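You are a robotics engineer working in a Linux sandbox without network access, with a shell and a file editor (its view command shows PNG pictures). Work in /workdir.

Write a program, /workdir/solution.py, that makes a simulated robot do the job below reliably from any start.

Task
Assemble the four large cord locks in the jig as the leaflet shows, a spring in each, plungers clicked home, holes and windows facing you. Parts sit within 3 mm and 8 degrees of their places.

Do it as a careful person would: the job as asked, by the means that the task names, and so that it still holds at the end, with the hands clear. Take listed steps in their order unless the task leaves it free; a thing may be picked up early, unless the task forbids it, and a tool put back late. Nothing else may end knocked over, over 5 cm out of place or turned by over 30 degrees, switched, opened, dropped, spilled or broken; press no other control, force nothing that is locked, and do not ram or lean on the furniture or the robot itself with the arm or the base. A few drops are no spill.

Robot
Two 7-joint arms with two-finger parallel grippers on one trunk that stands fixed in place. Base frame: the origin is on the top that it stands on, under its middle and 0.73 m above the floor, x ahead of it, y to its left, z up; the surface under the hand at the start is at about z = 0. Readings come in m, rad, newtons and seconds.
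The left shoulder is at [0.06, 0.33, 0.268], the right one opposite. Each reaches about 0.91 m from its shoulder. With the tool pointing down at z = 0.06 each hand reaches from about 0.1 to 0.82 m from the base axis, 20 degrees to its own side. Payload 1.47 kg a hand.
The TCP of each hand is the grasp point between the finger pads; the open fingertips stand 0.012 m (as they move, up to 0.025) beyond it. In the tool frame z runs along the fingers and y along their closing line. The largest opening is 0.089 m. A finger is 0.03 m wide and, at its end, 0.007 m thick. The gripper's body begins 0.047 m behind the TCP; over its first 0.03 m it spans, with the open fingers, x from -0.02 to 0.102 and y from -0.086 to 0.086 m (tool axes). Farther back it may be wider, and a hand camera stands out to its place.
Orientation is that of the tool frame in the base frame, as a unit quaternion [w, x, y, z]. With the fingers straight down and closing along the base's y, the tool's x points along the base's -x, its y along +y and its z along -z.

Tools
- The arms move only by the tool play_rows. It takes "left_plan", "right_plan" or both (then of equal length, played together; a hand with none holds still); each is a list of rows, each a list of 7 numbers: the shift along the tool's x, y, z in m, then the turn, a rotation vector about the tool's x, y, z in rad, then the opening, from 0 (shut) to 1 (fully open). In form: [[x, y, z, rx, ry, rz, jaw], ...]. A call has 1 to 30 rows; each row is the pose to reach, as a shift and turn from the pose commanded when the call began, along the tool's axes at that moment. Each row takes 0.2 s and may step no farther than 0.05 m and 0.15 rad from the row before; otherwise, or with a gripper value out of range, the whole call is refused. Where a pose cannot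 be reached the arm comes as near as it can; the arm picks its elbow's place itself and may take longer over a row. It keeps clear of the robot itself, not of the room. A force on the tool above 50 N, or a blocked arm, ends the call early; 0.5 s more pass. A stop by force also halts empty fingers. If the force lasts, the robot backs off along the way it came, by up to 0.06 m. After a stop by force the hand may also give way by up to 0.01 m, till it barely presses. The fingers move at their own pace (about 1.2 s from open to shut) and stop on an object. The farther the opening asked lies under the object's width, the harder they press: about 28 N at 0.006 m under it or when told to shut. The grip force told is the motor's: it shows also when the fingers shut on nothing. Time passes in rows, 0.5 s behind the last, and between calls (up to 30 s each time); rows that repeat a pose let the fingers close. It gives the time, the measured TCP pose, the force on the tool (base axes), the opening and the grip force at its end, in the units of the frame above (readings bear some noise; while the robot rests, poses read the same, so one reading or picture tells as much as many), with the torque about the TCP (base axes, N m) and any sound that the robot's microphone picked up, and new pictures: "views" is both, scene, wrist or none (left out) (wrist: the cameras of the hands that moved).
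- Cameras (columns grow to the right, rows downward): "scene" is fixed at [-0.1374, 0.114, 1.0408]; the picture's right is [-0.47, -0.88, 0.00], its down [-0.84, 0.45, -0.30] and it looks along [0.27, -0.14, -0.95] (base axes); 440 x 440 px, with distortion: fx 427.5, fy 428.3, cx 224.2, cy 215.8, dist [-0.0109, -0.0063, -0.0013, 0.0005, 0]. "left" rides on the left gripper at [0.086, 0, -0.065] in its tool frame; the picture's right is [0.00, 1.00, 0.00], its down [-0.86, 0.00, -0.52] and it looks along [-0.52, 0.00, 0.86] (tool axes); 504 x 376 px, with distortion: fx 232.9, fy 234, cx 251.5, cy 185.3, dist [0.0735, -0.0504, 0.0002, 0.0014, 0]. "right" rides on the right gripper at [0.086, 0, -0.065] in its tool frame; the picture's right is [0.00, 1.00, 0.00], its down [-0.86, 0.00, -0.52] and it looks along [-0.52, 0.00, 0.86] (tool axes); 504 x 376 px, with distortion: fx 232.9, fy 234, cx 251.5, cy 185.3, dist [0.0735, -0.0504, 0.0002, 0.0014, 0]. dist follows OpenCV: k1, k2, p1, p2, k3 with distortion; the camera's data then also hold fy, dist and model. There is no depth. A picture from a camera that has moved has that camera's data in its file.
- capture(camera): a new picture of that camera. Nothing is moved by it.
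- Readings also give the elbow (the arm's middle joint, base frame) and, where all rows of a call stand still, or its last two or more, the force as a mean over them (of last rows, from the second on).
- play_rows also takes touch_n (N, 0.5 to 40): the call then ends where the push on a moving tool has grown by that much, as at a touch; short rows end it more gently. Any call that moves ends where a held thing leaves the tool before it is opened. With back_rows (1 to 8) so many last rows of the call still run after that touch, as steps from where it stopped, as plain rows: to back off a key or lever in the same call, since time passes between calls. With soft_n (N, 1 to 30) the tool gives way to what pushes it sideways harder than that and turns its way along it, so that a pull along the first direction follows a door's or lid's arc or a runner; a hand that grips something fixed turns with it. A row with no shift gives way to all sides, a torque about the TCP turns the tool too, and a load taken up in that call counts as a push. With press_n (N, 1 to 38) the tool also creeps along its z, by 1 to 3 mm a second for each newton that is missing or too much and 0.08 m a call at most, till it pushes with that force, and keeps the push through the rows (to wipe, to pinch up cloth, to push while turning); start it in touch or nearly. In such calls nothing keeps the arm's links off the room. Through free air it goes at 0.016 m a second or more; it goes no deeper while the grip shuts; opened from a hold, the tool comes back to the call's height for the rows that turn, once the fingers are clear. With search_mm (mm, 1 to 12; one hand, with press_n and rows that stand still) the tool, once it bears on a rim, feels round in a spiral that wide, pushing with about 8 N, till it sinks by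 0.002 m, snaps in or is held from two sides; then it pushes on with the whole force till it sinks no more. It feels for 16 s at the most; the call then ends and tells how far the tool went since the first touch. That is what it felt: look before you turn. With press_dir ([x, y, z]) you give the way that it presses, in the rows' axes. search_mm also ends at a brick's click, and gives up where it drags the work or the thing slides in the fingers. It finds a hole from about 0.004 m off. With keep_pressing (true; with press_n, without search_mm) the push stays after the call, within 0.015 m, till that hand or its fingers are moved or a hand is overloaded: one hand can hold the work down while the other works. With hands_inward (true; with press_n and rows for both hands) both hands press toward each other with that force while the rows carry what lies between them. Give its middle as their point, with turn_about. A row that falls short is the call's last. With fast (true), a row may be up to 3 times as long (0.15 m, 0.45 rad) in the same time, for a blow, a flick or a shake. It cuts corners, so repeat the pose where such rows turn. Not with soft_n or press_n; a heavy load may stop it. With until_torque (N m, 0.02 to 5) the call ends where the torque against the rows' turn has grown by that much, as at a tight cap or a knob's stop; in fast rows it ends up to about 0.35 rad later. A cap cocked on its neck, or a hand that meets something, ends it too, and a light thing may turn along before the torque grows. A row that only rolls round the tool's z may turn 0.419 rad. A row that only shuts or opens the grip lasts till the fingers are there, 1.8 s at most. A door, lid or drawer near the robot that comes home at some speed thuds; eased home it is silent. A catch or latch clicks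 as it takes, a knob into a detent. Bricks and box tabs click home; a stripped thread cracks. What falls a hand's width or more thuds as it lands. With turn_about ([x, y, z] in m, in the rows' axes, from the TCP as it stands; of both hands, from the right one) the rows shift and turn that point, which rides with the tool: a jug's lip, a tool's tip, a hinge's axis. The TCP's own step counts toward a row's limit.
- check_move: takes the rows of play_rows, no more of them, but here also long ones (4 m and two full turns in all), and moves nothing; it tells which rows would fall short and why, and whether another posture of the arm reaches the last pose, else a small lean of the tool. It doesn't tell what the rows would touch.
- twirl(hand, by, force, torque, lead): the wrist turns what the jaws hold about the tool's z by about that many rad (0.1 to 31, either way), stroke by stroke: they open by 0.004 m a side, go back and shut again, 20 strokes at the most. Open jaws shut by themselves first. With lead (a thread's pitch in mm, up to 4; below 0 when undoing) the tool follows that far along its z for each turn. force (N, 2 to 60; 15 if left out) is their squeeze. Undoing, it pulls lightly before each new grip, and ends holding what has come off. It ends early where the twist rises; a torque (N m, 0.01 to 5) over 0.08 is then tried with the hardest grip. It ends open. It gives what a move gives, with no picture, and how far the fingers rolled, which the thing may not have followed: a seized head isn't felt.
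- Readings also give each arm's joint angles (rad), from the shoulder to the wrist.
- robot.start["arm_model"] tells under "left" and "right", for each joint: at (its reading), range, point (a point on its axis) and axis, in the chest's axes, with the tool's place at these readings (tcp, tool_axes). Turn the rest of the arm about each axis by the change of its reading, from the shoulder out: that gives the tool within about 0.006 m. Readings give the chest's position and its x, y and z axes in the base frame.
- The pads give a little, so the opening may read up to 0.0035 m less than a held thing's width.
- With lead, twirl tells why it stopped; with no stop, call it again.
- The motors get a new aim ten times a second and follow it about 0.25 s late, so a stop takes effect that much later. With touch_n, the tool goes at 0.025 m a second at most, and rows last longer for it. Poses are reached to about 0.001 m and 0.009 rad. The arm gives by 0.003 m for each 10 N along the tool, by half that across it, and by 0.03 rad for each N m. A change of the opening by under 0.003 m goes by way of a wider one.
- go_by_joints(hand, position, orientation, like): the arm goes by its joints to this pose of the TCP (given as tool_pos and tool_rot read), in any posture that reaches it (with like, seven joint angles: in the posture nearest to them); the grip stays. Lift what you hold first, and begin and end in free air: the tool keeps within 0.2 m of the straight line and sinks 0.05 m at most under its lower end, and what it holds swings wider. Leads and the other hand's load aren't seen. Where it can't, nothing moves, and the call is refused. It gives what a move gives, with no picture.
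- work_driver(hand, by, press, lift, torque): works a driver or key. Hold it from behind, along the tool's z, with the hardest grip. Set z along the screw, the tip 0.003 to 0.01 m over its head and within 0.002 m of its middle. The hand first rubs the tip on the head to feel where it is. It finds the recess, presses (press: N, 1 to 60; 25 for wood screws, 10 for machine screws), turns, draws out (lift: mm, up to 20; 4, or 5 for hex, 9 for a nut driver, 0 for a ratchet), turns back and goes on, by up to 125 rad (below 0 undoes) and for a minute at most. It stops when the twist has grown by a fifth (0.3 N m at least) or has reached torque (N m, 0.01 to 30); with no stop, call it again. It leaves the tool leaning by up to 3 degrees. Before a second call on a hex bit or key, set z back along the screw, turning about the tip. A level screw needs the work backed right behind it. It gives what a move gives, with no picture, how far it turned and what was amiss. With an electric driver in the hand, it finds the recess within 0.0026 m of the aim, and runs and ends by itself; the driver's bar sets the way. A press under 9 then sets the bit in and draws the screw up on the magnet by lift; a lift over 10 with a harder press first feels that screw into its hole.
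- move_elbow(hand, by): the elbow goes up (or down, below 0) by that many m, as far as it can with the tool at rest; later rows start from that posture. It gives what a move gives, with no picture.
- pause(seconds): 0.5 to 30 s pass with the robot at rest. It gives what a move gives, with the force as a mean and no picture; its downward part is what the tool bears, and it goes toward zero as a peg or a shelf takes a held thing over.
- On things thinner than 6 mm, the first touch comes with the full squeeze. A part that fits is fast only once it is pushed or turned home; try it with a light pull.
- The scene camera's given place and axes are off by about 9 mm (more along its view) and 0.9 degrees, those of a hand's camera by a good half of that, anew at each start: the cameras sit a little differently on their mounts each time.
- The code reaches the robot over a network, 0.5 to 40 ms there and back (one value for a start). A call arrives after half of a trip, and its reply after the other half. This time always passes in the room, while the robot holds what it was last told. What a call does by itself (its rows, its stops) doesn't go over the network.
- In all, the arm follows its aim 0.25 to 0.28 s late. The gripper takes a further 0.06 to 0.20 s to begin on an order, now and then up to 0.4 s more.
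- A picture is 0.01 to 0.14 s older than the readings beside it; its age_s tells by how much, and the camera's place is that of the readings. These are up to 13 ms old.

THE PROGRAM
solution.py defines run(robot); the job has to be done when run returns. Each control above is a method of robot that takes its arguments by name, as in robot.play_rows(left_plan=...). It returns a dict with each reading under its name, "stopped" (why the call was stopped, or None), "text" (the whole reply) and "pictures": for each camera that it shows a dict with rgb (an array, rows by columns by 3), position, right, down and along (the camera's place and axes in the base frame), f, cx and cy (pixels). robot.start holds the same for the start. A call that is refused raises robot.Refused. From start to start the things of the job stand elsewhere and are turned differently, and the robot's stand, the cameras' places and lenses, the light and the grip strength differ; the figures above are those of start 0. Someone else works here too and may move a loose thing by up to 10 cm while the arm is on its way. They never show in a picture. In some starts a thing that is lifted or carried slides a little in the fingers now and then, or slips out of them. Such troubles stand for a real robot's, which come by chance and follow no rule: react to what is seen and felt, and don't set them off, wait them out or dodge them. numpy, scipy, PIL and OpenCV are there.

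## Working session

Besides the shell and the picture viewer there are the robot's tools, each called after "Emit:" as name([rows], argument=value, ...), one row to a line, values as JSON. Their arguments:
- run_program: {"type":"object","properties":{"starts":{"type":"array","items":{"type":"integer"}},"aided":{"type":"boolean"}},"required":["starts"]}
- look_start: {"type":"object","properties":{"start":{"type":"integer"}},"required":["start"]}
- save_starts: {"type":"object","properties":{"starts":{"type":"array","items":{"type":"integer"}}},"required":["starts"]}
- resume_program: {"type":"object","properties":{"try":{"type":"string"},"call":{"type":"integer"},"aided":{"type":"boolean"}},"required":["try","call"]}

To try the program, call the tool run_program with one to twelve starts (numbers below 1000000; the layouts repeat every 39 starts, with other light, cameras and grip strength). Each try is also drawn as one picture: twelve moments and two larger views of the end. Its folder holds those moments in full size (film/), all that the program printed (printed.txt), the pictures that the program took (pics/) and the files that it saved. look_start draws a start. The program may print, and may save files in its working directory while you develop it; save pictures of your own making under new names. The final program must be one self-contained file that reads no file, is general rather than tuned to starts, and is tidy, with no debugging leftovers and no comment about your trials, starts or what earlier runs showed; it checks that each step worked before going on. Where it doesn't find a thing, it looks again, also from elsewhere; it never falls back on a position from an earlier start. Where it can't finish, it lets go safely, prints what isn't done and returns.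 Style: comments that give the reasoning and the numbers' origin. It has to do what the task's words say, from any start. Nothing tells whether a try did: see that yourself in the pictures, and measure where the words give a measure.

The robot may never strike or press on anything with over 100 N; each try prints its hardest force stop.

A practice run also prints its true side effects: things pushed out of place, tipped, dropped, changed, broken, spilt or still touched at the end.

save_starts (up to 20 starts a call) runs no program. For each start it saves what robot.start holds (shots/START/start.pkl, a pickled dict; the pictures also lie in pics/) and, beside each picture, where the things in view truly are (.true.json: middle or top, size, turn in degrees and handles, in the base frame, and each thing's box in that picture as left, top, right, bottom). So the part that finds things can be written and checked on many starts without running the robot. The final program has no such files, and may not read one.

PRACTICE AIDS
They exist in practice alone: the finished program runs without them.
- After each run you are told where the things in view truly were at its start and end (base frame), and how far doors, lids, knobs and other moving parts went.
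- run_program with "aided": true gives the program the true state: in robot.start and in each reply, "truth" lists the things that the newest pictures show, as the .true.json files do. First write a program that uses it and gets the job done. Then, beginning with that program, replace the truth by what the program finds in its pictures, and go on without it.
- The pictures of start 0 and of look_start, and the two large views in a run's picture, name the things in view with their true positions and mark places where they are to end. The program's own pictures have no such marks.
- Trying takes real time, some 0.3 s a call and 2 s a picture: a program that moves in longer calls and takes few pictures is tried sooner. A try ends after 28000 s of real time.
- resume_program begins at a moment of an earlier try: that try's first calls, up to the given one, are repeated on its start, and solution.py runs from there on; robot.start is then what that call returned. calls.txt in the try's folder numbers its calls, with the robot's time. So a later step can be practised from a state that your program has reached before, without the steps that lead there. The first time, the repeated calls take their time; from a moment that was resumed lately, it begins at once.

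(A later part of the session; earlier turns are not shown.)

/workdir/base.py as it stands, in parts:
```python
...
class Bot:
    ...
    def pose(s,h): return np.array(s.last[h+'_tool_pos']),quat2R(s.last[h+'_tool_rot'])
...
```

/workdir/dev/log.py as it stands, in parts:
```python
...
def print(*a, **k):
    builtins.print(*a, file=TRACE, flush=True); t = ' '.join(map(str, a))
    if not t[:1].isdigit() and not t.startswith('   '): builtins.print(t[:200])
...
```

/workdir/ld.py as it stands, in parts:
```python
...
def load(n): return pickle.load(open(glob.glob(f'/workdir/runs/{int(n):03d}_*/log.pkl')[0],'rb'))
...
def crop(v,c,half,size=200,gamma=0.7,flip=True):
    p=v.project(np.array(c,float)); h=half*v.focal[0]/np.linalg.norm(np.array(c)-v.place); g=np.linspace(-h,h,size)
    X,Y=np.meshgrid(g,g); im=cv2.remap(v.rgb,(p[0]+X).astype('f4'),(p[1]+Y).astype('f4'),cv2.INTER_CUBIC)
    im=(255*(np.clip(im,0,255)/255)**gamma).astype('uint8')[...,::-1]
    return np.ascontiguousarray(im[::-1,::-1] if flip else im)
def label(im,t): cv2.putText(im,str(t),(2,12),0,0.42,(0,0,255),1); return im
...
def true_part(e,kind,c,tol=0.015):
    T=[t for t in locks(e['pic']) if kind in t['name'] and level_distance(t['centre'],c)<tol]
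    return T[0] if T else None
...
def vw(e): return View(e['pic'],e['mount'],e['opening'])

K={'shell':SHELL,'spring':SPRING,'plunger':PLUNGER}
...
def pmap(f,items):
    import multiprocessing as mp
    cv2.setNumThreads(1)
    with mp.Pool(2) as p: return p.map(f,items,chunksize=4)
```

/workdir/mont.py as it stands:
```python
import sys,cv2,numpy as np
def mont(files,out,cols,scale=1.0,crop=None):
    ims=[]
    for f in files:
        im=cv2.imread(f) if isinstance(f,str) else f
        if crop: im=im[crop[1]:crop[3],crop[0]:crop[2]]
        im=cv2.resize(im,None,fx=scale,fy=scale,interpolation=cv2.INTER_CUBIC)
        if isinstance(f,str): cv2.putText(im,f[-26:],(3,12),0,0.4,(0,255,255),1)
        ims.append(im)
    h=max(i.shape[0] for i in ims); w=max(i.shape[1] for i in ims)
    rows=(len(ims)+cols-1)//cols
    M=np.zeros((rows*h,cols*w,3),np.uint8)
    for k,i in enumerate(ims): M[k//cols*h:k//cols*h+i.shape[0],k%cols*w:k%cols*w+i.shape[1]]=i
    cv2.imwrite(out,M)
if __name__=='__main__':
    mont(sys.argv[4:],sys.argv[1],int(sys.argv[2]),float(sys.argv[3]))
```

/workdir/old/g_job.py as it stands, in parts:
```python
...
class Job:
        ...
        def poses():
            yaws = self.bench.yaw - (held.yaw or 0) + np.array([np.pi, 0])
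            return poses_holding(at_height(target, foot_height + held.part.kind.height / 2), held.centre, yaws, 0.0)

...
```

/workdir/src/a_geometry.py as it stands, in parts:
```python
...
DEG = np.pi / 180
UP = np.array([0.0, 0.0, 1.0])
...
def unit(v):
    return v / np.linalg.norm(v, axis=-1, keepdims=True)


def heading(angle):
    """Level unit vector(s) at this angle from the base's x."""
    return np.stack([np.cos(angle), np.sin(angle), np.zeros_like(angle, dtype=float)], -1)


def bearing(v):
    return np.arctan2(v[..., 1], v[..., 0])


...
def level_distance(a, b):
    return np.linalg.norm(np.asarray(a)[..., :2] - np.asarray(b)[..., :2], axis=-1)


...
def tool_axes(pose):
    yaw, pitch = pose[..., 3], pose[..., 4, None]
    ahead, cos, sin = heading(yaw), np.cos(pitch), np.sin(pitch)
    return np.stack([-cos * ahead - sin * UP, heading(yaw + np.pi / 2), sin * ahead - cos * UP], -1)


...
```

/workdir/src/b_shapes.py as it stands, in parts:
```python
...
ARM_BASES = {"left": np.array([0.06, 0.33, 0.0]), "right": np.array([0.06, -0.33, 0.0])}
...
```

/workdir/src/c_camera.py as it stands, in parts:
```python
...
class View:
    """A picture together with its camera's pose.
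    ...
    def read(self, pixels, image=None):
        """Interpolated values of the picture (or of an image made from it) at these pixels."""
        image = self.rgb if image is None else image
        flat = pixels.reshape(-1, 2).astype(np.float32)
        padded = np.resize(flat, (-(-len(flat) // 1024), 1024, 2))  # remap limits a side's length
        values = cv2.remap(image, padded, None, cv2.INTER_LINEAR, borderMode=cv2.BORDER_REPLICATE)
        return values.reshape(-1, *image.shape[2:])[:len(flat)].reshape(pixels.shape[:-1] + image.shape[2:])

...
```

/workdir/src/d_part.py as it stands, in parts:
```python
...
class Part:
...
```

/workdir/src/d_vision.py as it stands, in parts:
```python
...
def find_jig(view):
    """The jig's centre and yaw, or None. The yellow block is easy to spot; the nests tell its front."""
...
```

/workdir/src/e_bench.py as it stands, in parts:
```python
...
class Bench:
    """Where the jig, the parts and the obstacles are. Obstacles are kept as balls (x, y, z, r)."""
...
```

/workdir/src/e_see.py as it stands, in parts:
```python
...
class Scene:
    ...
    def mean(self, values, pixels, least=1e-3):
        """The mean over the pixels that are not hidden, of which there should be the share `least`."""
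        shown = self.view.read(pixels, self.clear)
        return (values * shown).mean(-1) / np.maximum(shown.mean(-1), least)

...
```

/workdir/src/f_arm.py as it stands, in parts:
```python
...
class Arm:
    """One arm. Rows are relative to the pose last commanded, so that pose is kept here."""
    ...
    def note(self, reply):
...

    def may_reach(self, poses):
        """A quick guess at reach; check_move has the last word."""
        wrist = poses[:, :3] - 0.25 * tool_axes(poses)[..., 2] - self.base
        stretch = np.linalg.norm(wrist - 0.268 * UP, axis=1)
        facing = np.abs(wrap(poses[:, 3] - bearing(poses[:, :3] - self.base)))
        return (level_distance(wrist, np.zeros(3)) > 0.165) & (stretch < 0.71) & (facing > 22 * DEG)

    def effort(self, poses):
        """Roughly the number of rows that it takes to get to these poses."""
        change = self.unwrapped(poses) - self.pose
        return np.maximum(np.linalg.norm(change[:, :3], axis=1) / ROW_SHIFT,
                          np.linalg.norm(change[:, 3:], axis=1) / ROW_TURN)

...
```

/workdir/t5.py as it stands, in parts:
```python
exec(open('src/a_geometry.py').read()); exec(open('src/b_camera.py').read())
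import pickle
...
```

```bash
cd /workdir; cat > k2.py <<'E'
from ld import *
def swivel(q,e,p):
    S=np.array([.06,.33,.268]); 
    return e[2]
for r,n in(('017_start44',34),('017_start48',0)):
    S=[x for x in pickle.load(open(f'runs/{r}/poses.pkl','rb')) if x[0]=='left']
    last=None
    for s,p,q,e in (S[:n] if n else S[42:110]):
        if last is not None and np.abs(np.array(q)-last).max()<.25: continue
        last=np.array(q); d=p[:3]-[.06,.33,0]
        print(f"r{np.hypot(*d[:2]):.2f} az{bearing(d)/DEG:5.0f} z{p[2]:.2f} face{(p[3]-bearing(d))/DEG%360:4.0f} p{p[4]/DEG:3.0f}",np.round(q,1),e[2])
    print()
E
python k2.py
```

```text
r0.33 az  -24 z0.21 face 231 p  0 [-0.1 -0.5  0.5  2.5  0.3  1.1  0.7] 0.5425
r0.32 az  -50 z0.11 face 140 p  0 [ 0.4 -0.3  0.4  2.7  0.2  0.7 -0.9] 0.5595
r0.35 az  -49 z0.11 face  49 p  0 [ 0.7 -0.2  0.2  2.6  0.1  0.7 -2.3] 0.5626
r0.32 az  -54 z0.11 face 234 p  0 [ 0.2 -0.4  0.7  2.7  0.4  0.8  0.6] 0.5511
r0.35 az  -54 z0.11 face 324 p -0 [-0.2 -0.4  1.1  2.6  0.5  0.8  2.1] 0.5434
r0.29 az  -61 z0.06 face 331 p 38 [ 2.2 -0.3 -1.9  3.2 -0.9 -0.4  2.7] 0.5455
r0.25 az  -64 z0.06 face 241 p 38 [ 2.3 -1.3 -1.6  2.6 -0.8  1.3  1.5] 0.3359
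r0.27 az  -58 z0.06 face 249 p  0 [ 2.2 -1.  -1.4  2.9 -1.2  1.1  2. ] 0.428
r0.28 az  -42 z0.06 face 223 p -0 [ 2.  -1.2 -1.4  2.8 -1.3  1.2  1.6] 0.3948
r0.28 az  -86 z0.06 face 296 p 38 [ 2.2 -1.2 -1.7  2.9 -1.1  0.7  2.2] 0.3544
r0.28 az  -75 z0.08 face 239 p  0 [ 2.5 -1.1 -1.3  2.8 -1.1  1.2  1.8] 0.422
r0.23 az  -83 z0.05 face 200 p -0 [ 2.5 -1.2 -1.3  3.  -1.3  1.2  1.2] 0.3869
r0.26 az  -80 z0.06 face 269 p  0 [ 2.5 -0.9 -1.3  2.9 -1.1  1.   2.3] 0.4562
r0.31 az  -49 z0.06 face 249 p  0 [ 2.2 -1.  -1.4  2.7 -1.2  1.1  2. ] 0.4266
r0.32 az  -76 z0.14 face 270 p  0 [ 2.5 -0.9 -1.1  2.6 -0.9  1.2  2.3] 0.4616
r0.54 az  -60 z0.14 face 225 p  0 [ 1.7  0.4 -0.8  1.9  0.4  1.   0.5] 0.5194
r0.24 az    5 z0.14 face  90 p -0 [ 0.8 -1.1 -0.9  2.9 -0.8  1.3 -0.9] 0.4372
r0.21 az  -11 z0.06 face 101 p 38 [ 1.3 -0.2 -0.6  2.8 -0.7  1.1 -0.3] 0.5609
r0.22 az  -19 z0.06 face 147 p -0 [ 0.9 -0.7 -0.8  3.1 -0.7  0.7 -0.1] 0.5168
r0.35 az  -54 z0.06 face 235 p  0 [ 1.3 -0.1 -0.4  2.7 -0.   0.5  1. ] 0.5651

r0.31 az  -36 z0.06 face 217 p  0 [ 0.  -0.2  0.7  2.8  0.3  0.5  0.4] 0.5655
r0.18 az  -55 z0.06 face 235 p 38 [ 0.1 -0.2  0.5  2.8  0.4  1.1  0.2] 0.5656
r0.18 az  -42 z0.06 face 129 p 38 [ 0.4 -0.2  0.8  2.8 -0.2  1.1 -0.4] 0.5605
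r0.19 az  -48 z0.06 face 138 p  0 [ 1.2 -0.8 -0.7  3.2 -0.7  0.8 -0.3] 0.5018
r0.26 az   -8 z0.07 face 188 p  0 [ 0.8 -0.6 -0.8  2.9 -0.6  0.7  0.6] 0.529
r0.17 az  -12 z0.04 face 192 p  0 [ 1.  -2.  -1.6  3.2 -1.6  2.   1. ] 0.1473
r0.11 az  -22 z0.06 face 202 p 38 [ 1.4 -1.6 -1.6  2.8 -0.9  1.9  1.2] 0.2653
r0.13 az   -7 z0.06 face  93 p 38 [ 2.1 -1.6 -1.4  3.  -1.2  2.3  0.3] 0.2637
r0.14 az  -21 z0.06 face 111 p 15 [ 1.6 -1.7 -1.3  3.1 -1.3  2.  -0. ] 0.2469
r0.24 az  -44 z0.10 face 134 p 15 [ 2.3 -1.4 -1.3  2.7 -1.1  1.8  0.3] 0.3304
r0.21 az  -46 z0.06 face 223 p 38 [ 2.  -1.2 -1.6  2.6 -0.8  1.4  1.2] 0.3611
r0.23 az  -41 z0.06 face 221 p -0 [ 1.7 -1.2 -1.3  3.  -1.2  1.2  1.5] 0.4014
r0.27 az  -19 z0.07 face 199 p -0 [ 1.5 -1.2 -1.3  2.8 -1.2  1.3  1.2] 0.3753
r0.19 az  -27 z0.04 face 207 p -0 [ 1.3 -1.3 -1.3  3.1 -1.3  1.3  1.3] 0.3558
r0.45 az  -40 z0.06 face 280 p 38 [ 2.2 -1.3 -1.8  2.2 -0.9  0.9  2. ] 0.3329
r0.43 az  -37 z0.08 face 243 p -0 [ 2.4 -0.9 -1.6  2.3 -1.1  1.1  1.9] 0.4436
r0.42 az  -37 z0.06 face 182 p -0 [ 2.4 -1.1 -1.6  2.3 -1.2  1.2  0.9] 0.4047
r0.29 az  -28 z0.07 face 208 p -0 [ 1.7 -1.1 -1.3  2.8 -1.2  1.2  1.3] 0.4161
r0.22 az  -38 z0.04 face 218 p -0 [ 1.6 -1.1 -1.3  3.  -1.3  1.1  1.5] 0.4159
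r0.49 az  -44 z0.06 face 284 p 38 [ 2.4 -1.2 -1.8  2.2 -0.8  0.7  2. ] 0.3576
r0.44 az  -49 z0.09 face 240 p  1 [ 2.6 -0.9 -1.7  2.2 -1.   1.1  1.7] 0.4504
r0.47 az  -41 z0.06 face 188 p 25 [ 2.9 -1.2 -1.8  1.7 -0.9  1.6  0.7] 0.3705
r0.48 az  -41 z0.06 face 191 p -0 [ 2.6 -1.1 -1.7  2.1 -1.2  1.2  1. ] 0.4028
r0.32 az  -36 z0.07 face 215 p -0 [ 2.  -1.  -1.4  2.7 -1.1  1.1  1.4] 0.4381
r0.40 az  -10 z0.06 face 250 p -0 [ 1.8 -0.9 -1.7  2.4 -1.1  1.   2. ] 0.4537
r0.38 az   -8 z0.06 face 204 p -0 [ 1.7 -1.  -1.6  2.5 -1.2  1.1  1.3] 0.4244
r0.39 az   -2 z0.06 face 118 p -0 [ 1.7 -1.2 -1.6  2.4 -1.3  1.3 -0.2] 0.3724
r0.36 az   -4 z0.08 face 227 p -0 [ 1.6 -0.9 -1.5  2.5 -1.1  1.1  1.6] 0.4428
r0.41 az   -6 z0.06 face 331 p  0 [ 2.1 -0.3 -2.   2.4 -0.5  0.6  3. ] 0.54
r0.32 az   -7 z0.09 face 241 p -0 [ 2.5  0.4 -2.3  2.7  0.4  0.7  0.7] 0.5546
r0.26 az   -8 z0.08 face 178 p -0 [ 2.6  0.6 -2.3  2.9  0.6  0.8 -0.5] 0.5266
r0.12 az   11 z0.06 face 169 p 38 [ 2.2  0.4 -2.3  2.9  0.2  1.2 -0.3] 0.5501
r0.14 az   -4 z0.06 face 258 p 38 [ 2.   0.5 -2.5  3.   0.7  1.3  0.2] 0.5421
r0.16 az   10 z0.06 face 204 p 15 [ 2.3  0.8 -2.4  3.1  0.6  1.1 -0.1] 0.5086
```

```bash
cd /workdir; cat >> ld.py <<'E'

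def mk(d): return d and Part(K[d['kind']],d['colour'],d['centre'],d['axis'],d['hole'],d['belief'])
def ents(pat):
    for f in sorted(glob.glob(f'/workdir/runs/{pat}/log.pkl')):
        r=f.split('/')[-2]; L=pickle.load(open(f,'rb'))
        for i,e in enumerate(L):
            last=[x for x in L if x['cam']==e['cam']][-1]
            if last['mount'] is None: continue
            e['mount'],e['jig']=last['mount'],L[-1]['jig']; yield r,i,e
E
cat > m1.py <<'E'
from ld import *
ims={k:[] for k in K}
for r,i,e in ents('018*'):
    n=e['note']
    if n and not e['tag']:
        t=true_part(e,n['kind'],n['c'])
        if t: ims[n['kind']].append(label(crop(vw(e),t['centre'],0.02 if n['kind']=='shell' else .016,128,0.7),f"{r[-2:]} {i} t{t['tilt']} y{t['yaw']:.0f}"))
print({k:len(v) for k,v in ims.items()})
mont(ims['shell']+ims['plunger'],'v/a.png',12)
E
python m1.py
```

```text
{'shell': 16, 'spring': 28, 'plunger': 44}
```

View /workdir/v/a.png

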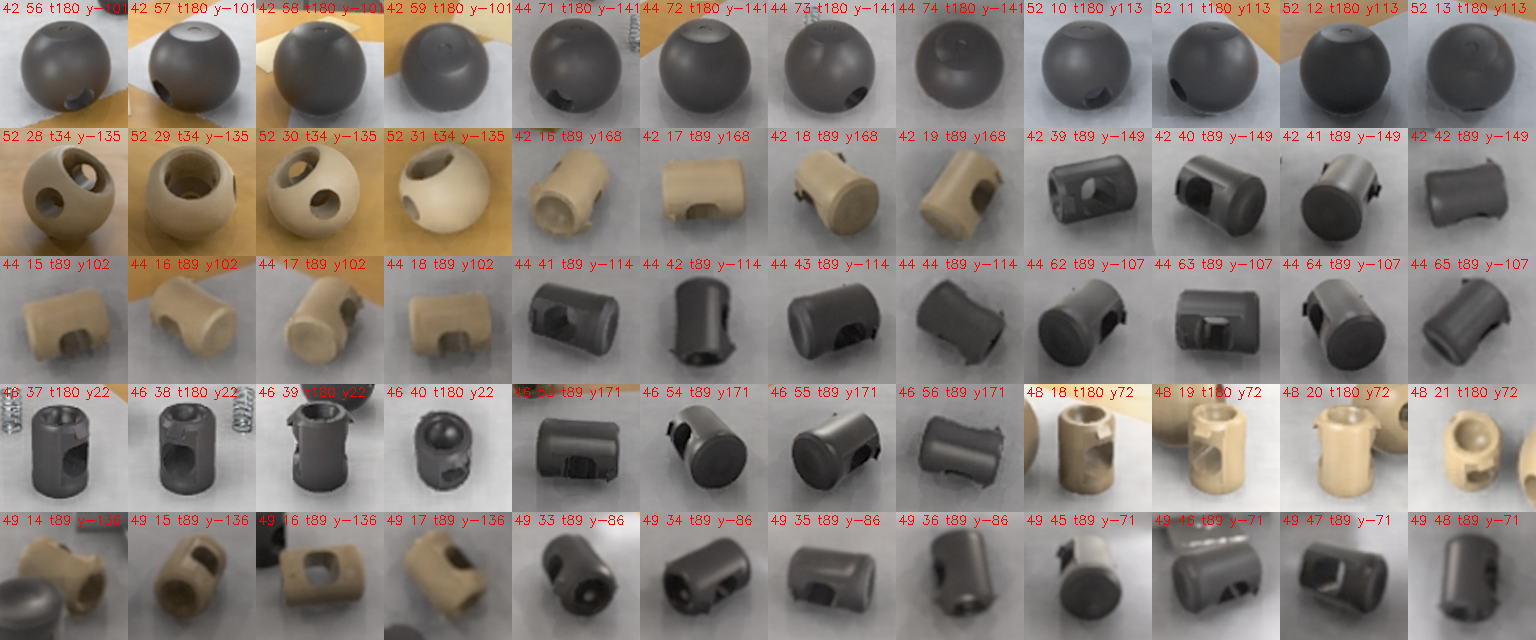

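```bash
cd /workdir; cat > k3.py <<'E'
from ld import *
out={}
def job(s):
    d=pickle.load(open(f'shots/{s}/start.pkl','rb')); return find_jig(View(d['pictures']['scene']))
R=pmap(job,range(39)); pickle.dump(R,open('jigs.pkl','wb'))
for s,(c,y) in enumerate(R):
    b=Bench(c,y); side=min(ARM_BASES,key=lambda k:level_distance(ARM_BASES[k],c)); r=[level_distance(n.centre,ARM_BASES[side]) for n in b.nests]
    out.setdefault((round(c[0]*20)/20,round(c[1]*20)/20,round(y/DEG/5)*5,side),[]).append((s,round(min(r),3),round(max(r),3)))
for k in sorted(out): print([float(x) if not isinstance(x,str) else x for x in k],[s for s,_,_ in out[k]],float(out[k][0][1]),float(out[k][0][2]))
E
python k3.py
```

```text
[0.2, 0.45, 0.0, 'left'] [13] 0.161 0.246
[0.25, 0.05, 0.0, 'left'] [8, 12, 17, 18, 31, 37] 0.279 0.397
[0.25, 0.1, 0.0, 'left'] [0, 10, 11, 19, 34] 0.253 0.372
[0.25, 0.35, 0.0, 'left'] [21] 0.207 0.22
[0.25, 0.4, 0.0, 'left'] [15, 35] 0.202 0.238
[0.3, 0.05, 0.0, 'left'] [5, 16] 0.293 0.406
[0.3, 0.1, 0.0, 'left'] [2, 6, 28, 36] 0.29 0.385
[0.3, 0.15, 0.0, 'left'] [29] 0.286 0.379
[0.3, 0.2, 0.0, 'left'] [9, 30] 0.25 0.306
[0.3, 0.35, 0.0, 'left'] [7, 23, 24] 0.256 0.272
[0.3, 0.4, 0.0, 'left'] [3, 4, 14, 25, 32] 0.254 0.301
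[0.3, 0.45, 0.0, 'left'] [26] 0.252 0.317
[0.35, 0.1, 0.0, 'left'] [27, 38] 0.299 0.39
[0.35, 0.15, 0.0, 'left'] [1, 20] 0.299 0.388
[0.35, 0.35, 0.0, 'left'] [33] 0.279 0.303
[0.45, -0.45, -135.0, 'right'] [22] 0.334 0.468
```

```bash
cd /workdir; cat >> dev/ed.py <<'E'
def sub(f,a,b):
    f=f if '/' in f else 'src/'+f; s=open(f).read(); assert s.count(a)==1,(f,a,s.count(a)); open(f,'w').write(s.replace(a,b))
def between(f,a,b,new):
    f=f if '/' in f else 'src/'+f; s=open(f).read(); i=s.index(a); j=s.index(b,i) if b else len(s); open(f,'w').write(s[:i]+new+s[j:])
E
python - <<'E'
import sys; sys.path.insert(0,'dev'); from ed import *
sub('a_geometry.py','''def bearing(v):''','''def dot(a, b):
    return (a * b).sum(-1)


def angle_between(a, b):
    return np.arccos(np.clip(dot(unit(a), unit(b)), -1, 1))


def bearing(v):''')
between('f_arm.py','    def may_reach(self, poses):','    def effort(','''    def posture(self, poses):
        """For the arm with its elbow straight up: the elbow, the wrist, and whether it is at ease there.

        The lengths are those of robot.start["arm_model"]. Close to a joint's limit, or with the wrist
        straight, the robot would swing its elbow far out and down; check_move has the last word on reach.
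        """
        upper_arm, forearm, axes = 0.2977, 0.3512, tool_axes(poses)
        along, shoulder = axes[..., 2], self.base + 0.268 * UP
        offset = heading(bearing(poses[:, :3] - self.base))
        for _ in range(6):  # the tool's axis passes 76 mm beside the wrist, on the side to which the forearm points
            wrist = poses[:, :3] - 0.247 * along - 0.076 * unit(offset)
            span, out = np.linalg.norm(wrist - shoulder, axis=1), heading(bearing(wrist - shoulder))
            slope = (np.arcsin((wrist - shoulder)[:, 2] / span)
                     - np.arccos(np.clip((span ** 2 + forearm ** 2 - upper_arm ** 2) / (2 * span * forearm), -1, 1)))
            to_wrist, roll_axis = (np.cos(s)[:, None] * out + np.sin(s)[:, None] * UP for s in (slope, slope - 12.8 * DEG))
            offset = roll_axis - dot(roll_axis, along)[:, None] * along
        at_ease = ((span > 0.145) & (span < 0.635) & (wrist[:, 2] > 0.08) & (out[:, 0] > -0.9)
                   & (angle_between(np.cross(UP, out), np.cross(roll_axis, along)) < 100 * DEG)  # joint 5
                   & (np.abs(angle_between(roll_axis, along) - 95 * DEG) < 75 * DEG)             # joint 6
                   & (angle_between(offset, axes[..., 0]) < 165 * DEG))                          # joint 7
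        return wrist - forearm * to_wrist, wrist, at_ease

    def raise_elbow(self):
        """The elbow sinks sideways from move to move, unless it is put back now and then."""
        elbow, _, at_ease = self.posture(self.pose[None])
        if at_ease[0] and level_distance(elbow[0], self.reply[f"{self.side}_elbow"]) > 0.05:
            self.note(self.robot.move_elbow(hand=self.side, by=0.3))

''')
E
cat > k4.py <<'E'
from ld import *
a=Arm.__new__(Arm); a.base=ARM_BASES['left']
S=[x for r in glob.glob('runs/01[78]_*') for x in pickle.load(open(r+'/poses.pkl','rb')) if x[0]=='left']
P=np.array([x[1] for x in S]); Q=np.array([x[2] for x in S]); E=np.array([x[3] for x in S])
e,w,ok=a.posture(P); m=np.abs(Q[:,2])<0.06
print(m.sum(),ok.mean(),np.percentile(np.linalg.norm(e-E,axis=1)[m],[50,90,100]))
d=level_distance(e,E)
for lo,hi in((0,.02),(.02,.04),(.04,.06),(.06,.1),(.1,.2)): k=(d>=lo)&(d<hi)&ok; print(lo,k.sum(),'|q3|',np.percentile(np.abs(Q[k,2]),[50,90,100]).round(2),'dz',np.median((e-E)[k,2]).round(3))
for p in(0,15,25,38,-20,-35,-72):
    print('pitch',p)
    for r in(.1,.15,.2,.25,.35,.5,.6,.7):
        f=np.arange(0,181,10); o=a.posture(np.c_[np.tile(a.base+[r,0,.04],(len(f),1)),f*DEG,0*f+p*DEG])[2]; print('  ',r,(f[o].min(),f[o].max()) if o.any() else '-',end='')
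    print()
E
python k4.py | sed 's/np.int64//g'
```

```text
32 0.9030192131747484 [0.0034 0.006  0.0114]
0 200 |q3| [0.18 0.59 2.52] dz 0.0
0.02 136 |q3| [0.4  0.83 2.61] dz 0.001
0.04 89 |q3| [0.5  1.07 2.52] dz 0.005
0.06 128 |q3| [0.77 2.28 2.65] dz 0.01
0.1 156 |q3| [1.29 2.25 2.52] dz 0.037
pitch 0
   0.1 -   0.15 -   0.2 -   0.25 ((20), (180))   0.35 ((20), (180))   0.5 ((20), (180))   0.6 ((20), (180))   0.7 ((20), (180))
pitch 15
   0.1 -   0.15 -   0.2 ((100), (180))   0.25 ((60), (180))   0.35 ((60), (180))   0.5 ((40), (180))   0.6 ((10), (180))   0.7 ((20), (90))
pitch 25
   0.1 -   0.15 ((120), (180))   0.2 ((80), (180))   0.25 ((50), (180))   0.35 ((50), (180))   0.5 ((50), (180))   0.6 ((40), (170))   0.7 ((20), (90))
pitch 38
   0.1 ((110), (180))   0.15 ((90), (180))   0.2 ((70), (180))   0.25 ((50), (180))   0.35 ((50), (180))   0.5 ((40), (180))   0.6 ((40), (120))   0.7 ((30), (80))
pitch -20
   0.1 -   0.15 ((40), (50))   0.2 ((40), (90))   0.25 ((30), (120))   0.35 ((30), (120))   0.5 ((30), (130))   0.6 ((20), (150))   0.7 ((90), (180))
pitch -35
   0.1 -   0.15 ((60), (90))   0.2 ((50), (110))   0.25 ((50), (140))   0.35 ((40), (140))   0.5 ((30), (140))   0.6 ((50), (140))   0.7 ((100), (150))
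pitch -72
   0.1 -   0.15 -   0.2 -   0.25 -   0.35 ((50), (90))   0.5 ((60), (120))   0.6 ((80), (120))   0.7 ((110), (130))
```

```bash
cd /workdir && ls && wc -l src/*.py && cat build.py && cat dev/opt.py dev/log.py dev/ed.py
```

```text
base.py
build.py
cal.pkl
cal0.npy
dev
ex.py
feat.pkl
jigs.pkl
k1.py
k2.py
k3.py
k4.py
lay.py
lay2.py
ld.py
m1.py
meas.pkl
mont.py
off.py
old
pics
runs
s1.py
s10.py
s11.py
s12.py
s13.py
s14.py
s15.py
s16.py
s17.py
s18.py
s19.py
s2.py
s20.py
s3.py
s4.py
s5.py
s6.py
s7.py
s8.py
s9.py
shots
sight.pkl
solution.py
src
start0
t1.py
t2.py
t3.py
t4.py
t5.py
tr.py
v
   92 src/a_geometry.py
   72 src/b_shapes.py
  109 src/c_camera.py
   49 src/d_outline.py
   78 src/d_part.py
   65 src/d_vision.py
   60 src/d_zcal.py
  111 src/e_bench.py
  196 src/e_see.py
   52 src/e_study.py
  193 src/f_arm.py
   57 src/g_move.py
  173 src/h_find.py
  108 src/i_handle.py
   81 src/j_job.py
 1496 total
import sys,glob
mode=sys.argv[1] if len(sys.argv)>1 else 'dev'
s=''.join(open(f).read() for f in sorted(glob.glob('src/*.py')))
if mode=='stub': s+=open('dev/stub.py').read()
for extra in sys.argv[2:]: s+=open(extra).read()
if mode!='final': s+=open('dev/log.py').read()
compile(s,'solution.py','exec'); open('solution.py','w').write(s); print(mode,len(s.splitlines()),'lines')

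def DROP(nest): return 0.0 if nest.number % 2 else 0.012


# ================= development shim: logging =================
import pickle, sys, time, traceback
np.set_printoptions(suppress=True, precision=4, linewidth=200)
_view_init = View.__init__
def _vi(self, picture, *a, **k):
    _view_init(self, picture, *a, **k); self.picture = picture
View.__init__ = _vi
import builtins
TRACE = open('trace.txt', 'w'); BRIEF = []
def print(*a, **k):
    builtins.print(*a, file=TRACE, flush=True); t = ' '.join(map(str, a))
    if not t[:1].isdigit() and not t.startswith('   '): builtins.print(t[:200])
LOG = []; POSES = []; LIMIT = globals().get('LIMIT', 1800); NOTE = {}
def _stack():
    f = sys._getframe(2); names = []; loc = {}
    while f is not None and f.f_code.co_name != 'run':
        n = f.f_code.co_name
        if n not in ('follow', 'call', '<genexpr>', '<listcomp>', 'assemble', 'travel', 'move'): names.append(n)
        for k in ('part', 'nest', 'arm'):
            if k in f.f_locals and k not in loc: loc[k] = f.f_locals[k]
        f = f.f_back
    return names[::-1], loc
def lock_truth(reply):
    return [t for t in reply.get('truth', []) if 'lock ' in t['name'] and 'leaflet' not in t['name']]
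def _pack(p): return p and dict(kind=p.kind.name, colour=p.colour, centre=p.centre.copy(), axis=p.axis.copy(), hole=None if p.hole is None else p.hole.copy(), belief=p.belief)
def _say(p): return f"{p} {(p.centre*1000).round(1)} b{p.belief:.1f}" + ('' if p.hole is None else f" y{wrap(bearing(p.hole)-np.pi/2,np.pi)/DEG:.1f}") + ('' if p.upright else f" axis{p.axis.round(2)}")
class Spy:
    def __init__(s, robot):
        s.r = robot; s.start = robot.start; s.Refused = robot.Refused; s.n = 0; s.t0 = time.time(); s.job = None
        for c, p in s.start['pictures'].items(): p['truth'] = s.start.get('truth', [])
    def __getattr__(s, name):
        def call(*a, **kw):
            if time.time() - s.t0 > LIMIT: raise SystemExit
            t = time.time(); rep = getattr(s.r, name)(*a, **kw); s.n += 1
            names, loc = _stack(); side = 'left' if 'left_plan' in kw else 'right'
            head = f"{s.n} [{t-s.t0:.0f}+{time.time()-t:.1f}] {'/'.join(names)}"
            if name == 'check_move':
                if 'every row is in reach' not in rep: print(head, side, 'REFUSED', [v[v.find('('):][:110] for k, v in rep.items() if 'short' in k])
                return rep
            extra = {k: (v[:90] if isinstance(v, str) else v) for k, v in rep.items() if v and (k in ('stopped', 'heard') or 'short' in k)}
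            if name == 'play_rows':
                R = Rotation.from_quat(np.roll(rep[side + '_tool_rot'], -1)).as_matrix(); p = pose_of(rep[side + '_tool_pos'], R)
                POSES.append((side, p, rep[side + '_joint angles'], rep[side + '_elbow']))
                print(head, f"t{rep['t']:.0f}", side[0], len(kw[side + '_plan']), (p[:3] * 1000).round(1), (wrap(p[3:]) / DEG).round(1), 'o', rep[side + '_opening'], 'g', rep[side + '_grip_force'], 'F', rep[side + '_wrist_force'], extra or '')
            else: print(head, name, extra or '')
            for c, p in rep.get('pictures', {}).items():
                p['truth'] = rep.get('truth', [])
                arm = next((a for a in s.job.arms if a.side == c), None); b = s.job.bench
                part = loc.get('part'); held = arm and arm.held; nest = loc.get('nest')
                LOG.append(dict(n=s.n, tag='/'.join(names), cam=c, pic=p, opening=rep.get(c + '_opening', 0), mount=arm and arm.mount, jig=b and (b.centre, b.yaw),
                                part=_pack(part), nest=nest and nest.number, held=_pack(held), note=dict(NOTE),
                                nests=b and [{k.name: _pack(q) for k, q in n.parts.items()} for n in b.nests]))
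                if arm:
                    v = View(p); near = [t for t in lock_truth(rep) if level_distance(t['centre'], v.tool_place) < 0.02 or (part and level_distance(t['centre'], part.centre) < 0.02 and not held)
                                         or (nest and not part and level_distance(t['centre'], nest.centre) < 0.02)]
                    print('     #%d' % (len(LOG) - 1), '; '.join(f"{t['name'].split()[-1]} {t['centre']} y{wrap(t['yaw'],180):.0f} t{t['tilt']}" + (f" tool{(v.to_tool(np.array(t['centre']))*1000).round(1)}" if held else '') for t in near), f'held{(held.centre*1000).round(1)}' if held else '')
            return rep
        return call
def _after(cls, name, say):
    f = getattr(cls, name)
    def call(self, *a, **k):
        r = f(self, *a, **k); print('      ', name, say(self, r, *a)); return r
    setattr(cls, name, call)
_after(Study, 'add', lambda s, r, *a: (f"seen {_say(s.looks[-1][1])} -> {_say(s.part)} hs{s.hole_score:.2f}" if r else 'NOT SEEN'))
_after(Finder, 'update_map', lambda s, r, *a: ' '.join(f"{(p.colour or 's')[:2]}{p.kind.name[:2]}{p.belief:.0f}" for p in s.bench.parts))
_Job_init = Mover.__init__
def _ji(self, robot, *a):
    robot.job = self; _Job_init(self, robot, *a)
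Mover.__init__ = _ji
_run = run
def run(robot):
    try: _run(Spy(robot))
    except SystemExit: print('WATCHDOG')
    except Exception: traceback.print_exc(file=sys.stdout); raise
    finally: pickle.dump(LOG, open('log.pkl', 'wb')); pickle.dump(POSES, open('poses.pkl', 'wb'))
def sub(f,a,b):
    f=f if '/' in f else 'src/'+f; s=open(f).read(); assert s.count(a)==1,(f,a,s.count(a)); open(f,'w').write(s.replace(a,b))
def between(f,a,b,new):
    f=f if '/' in f else 'src/'+f; s=open(f).read(); i=s.index(a); j=s.index(b,i) if b else len(s); open(f,'w').write(s[:i]+new+s[j:])
```

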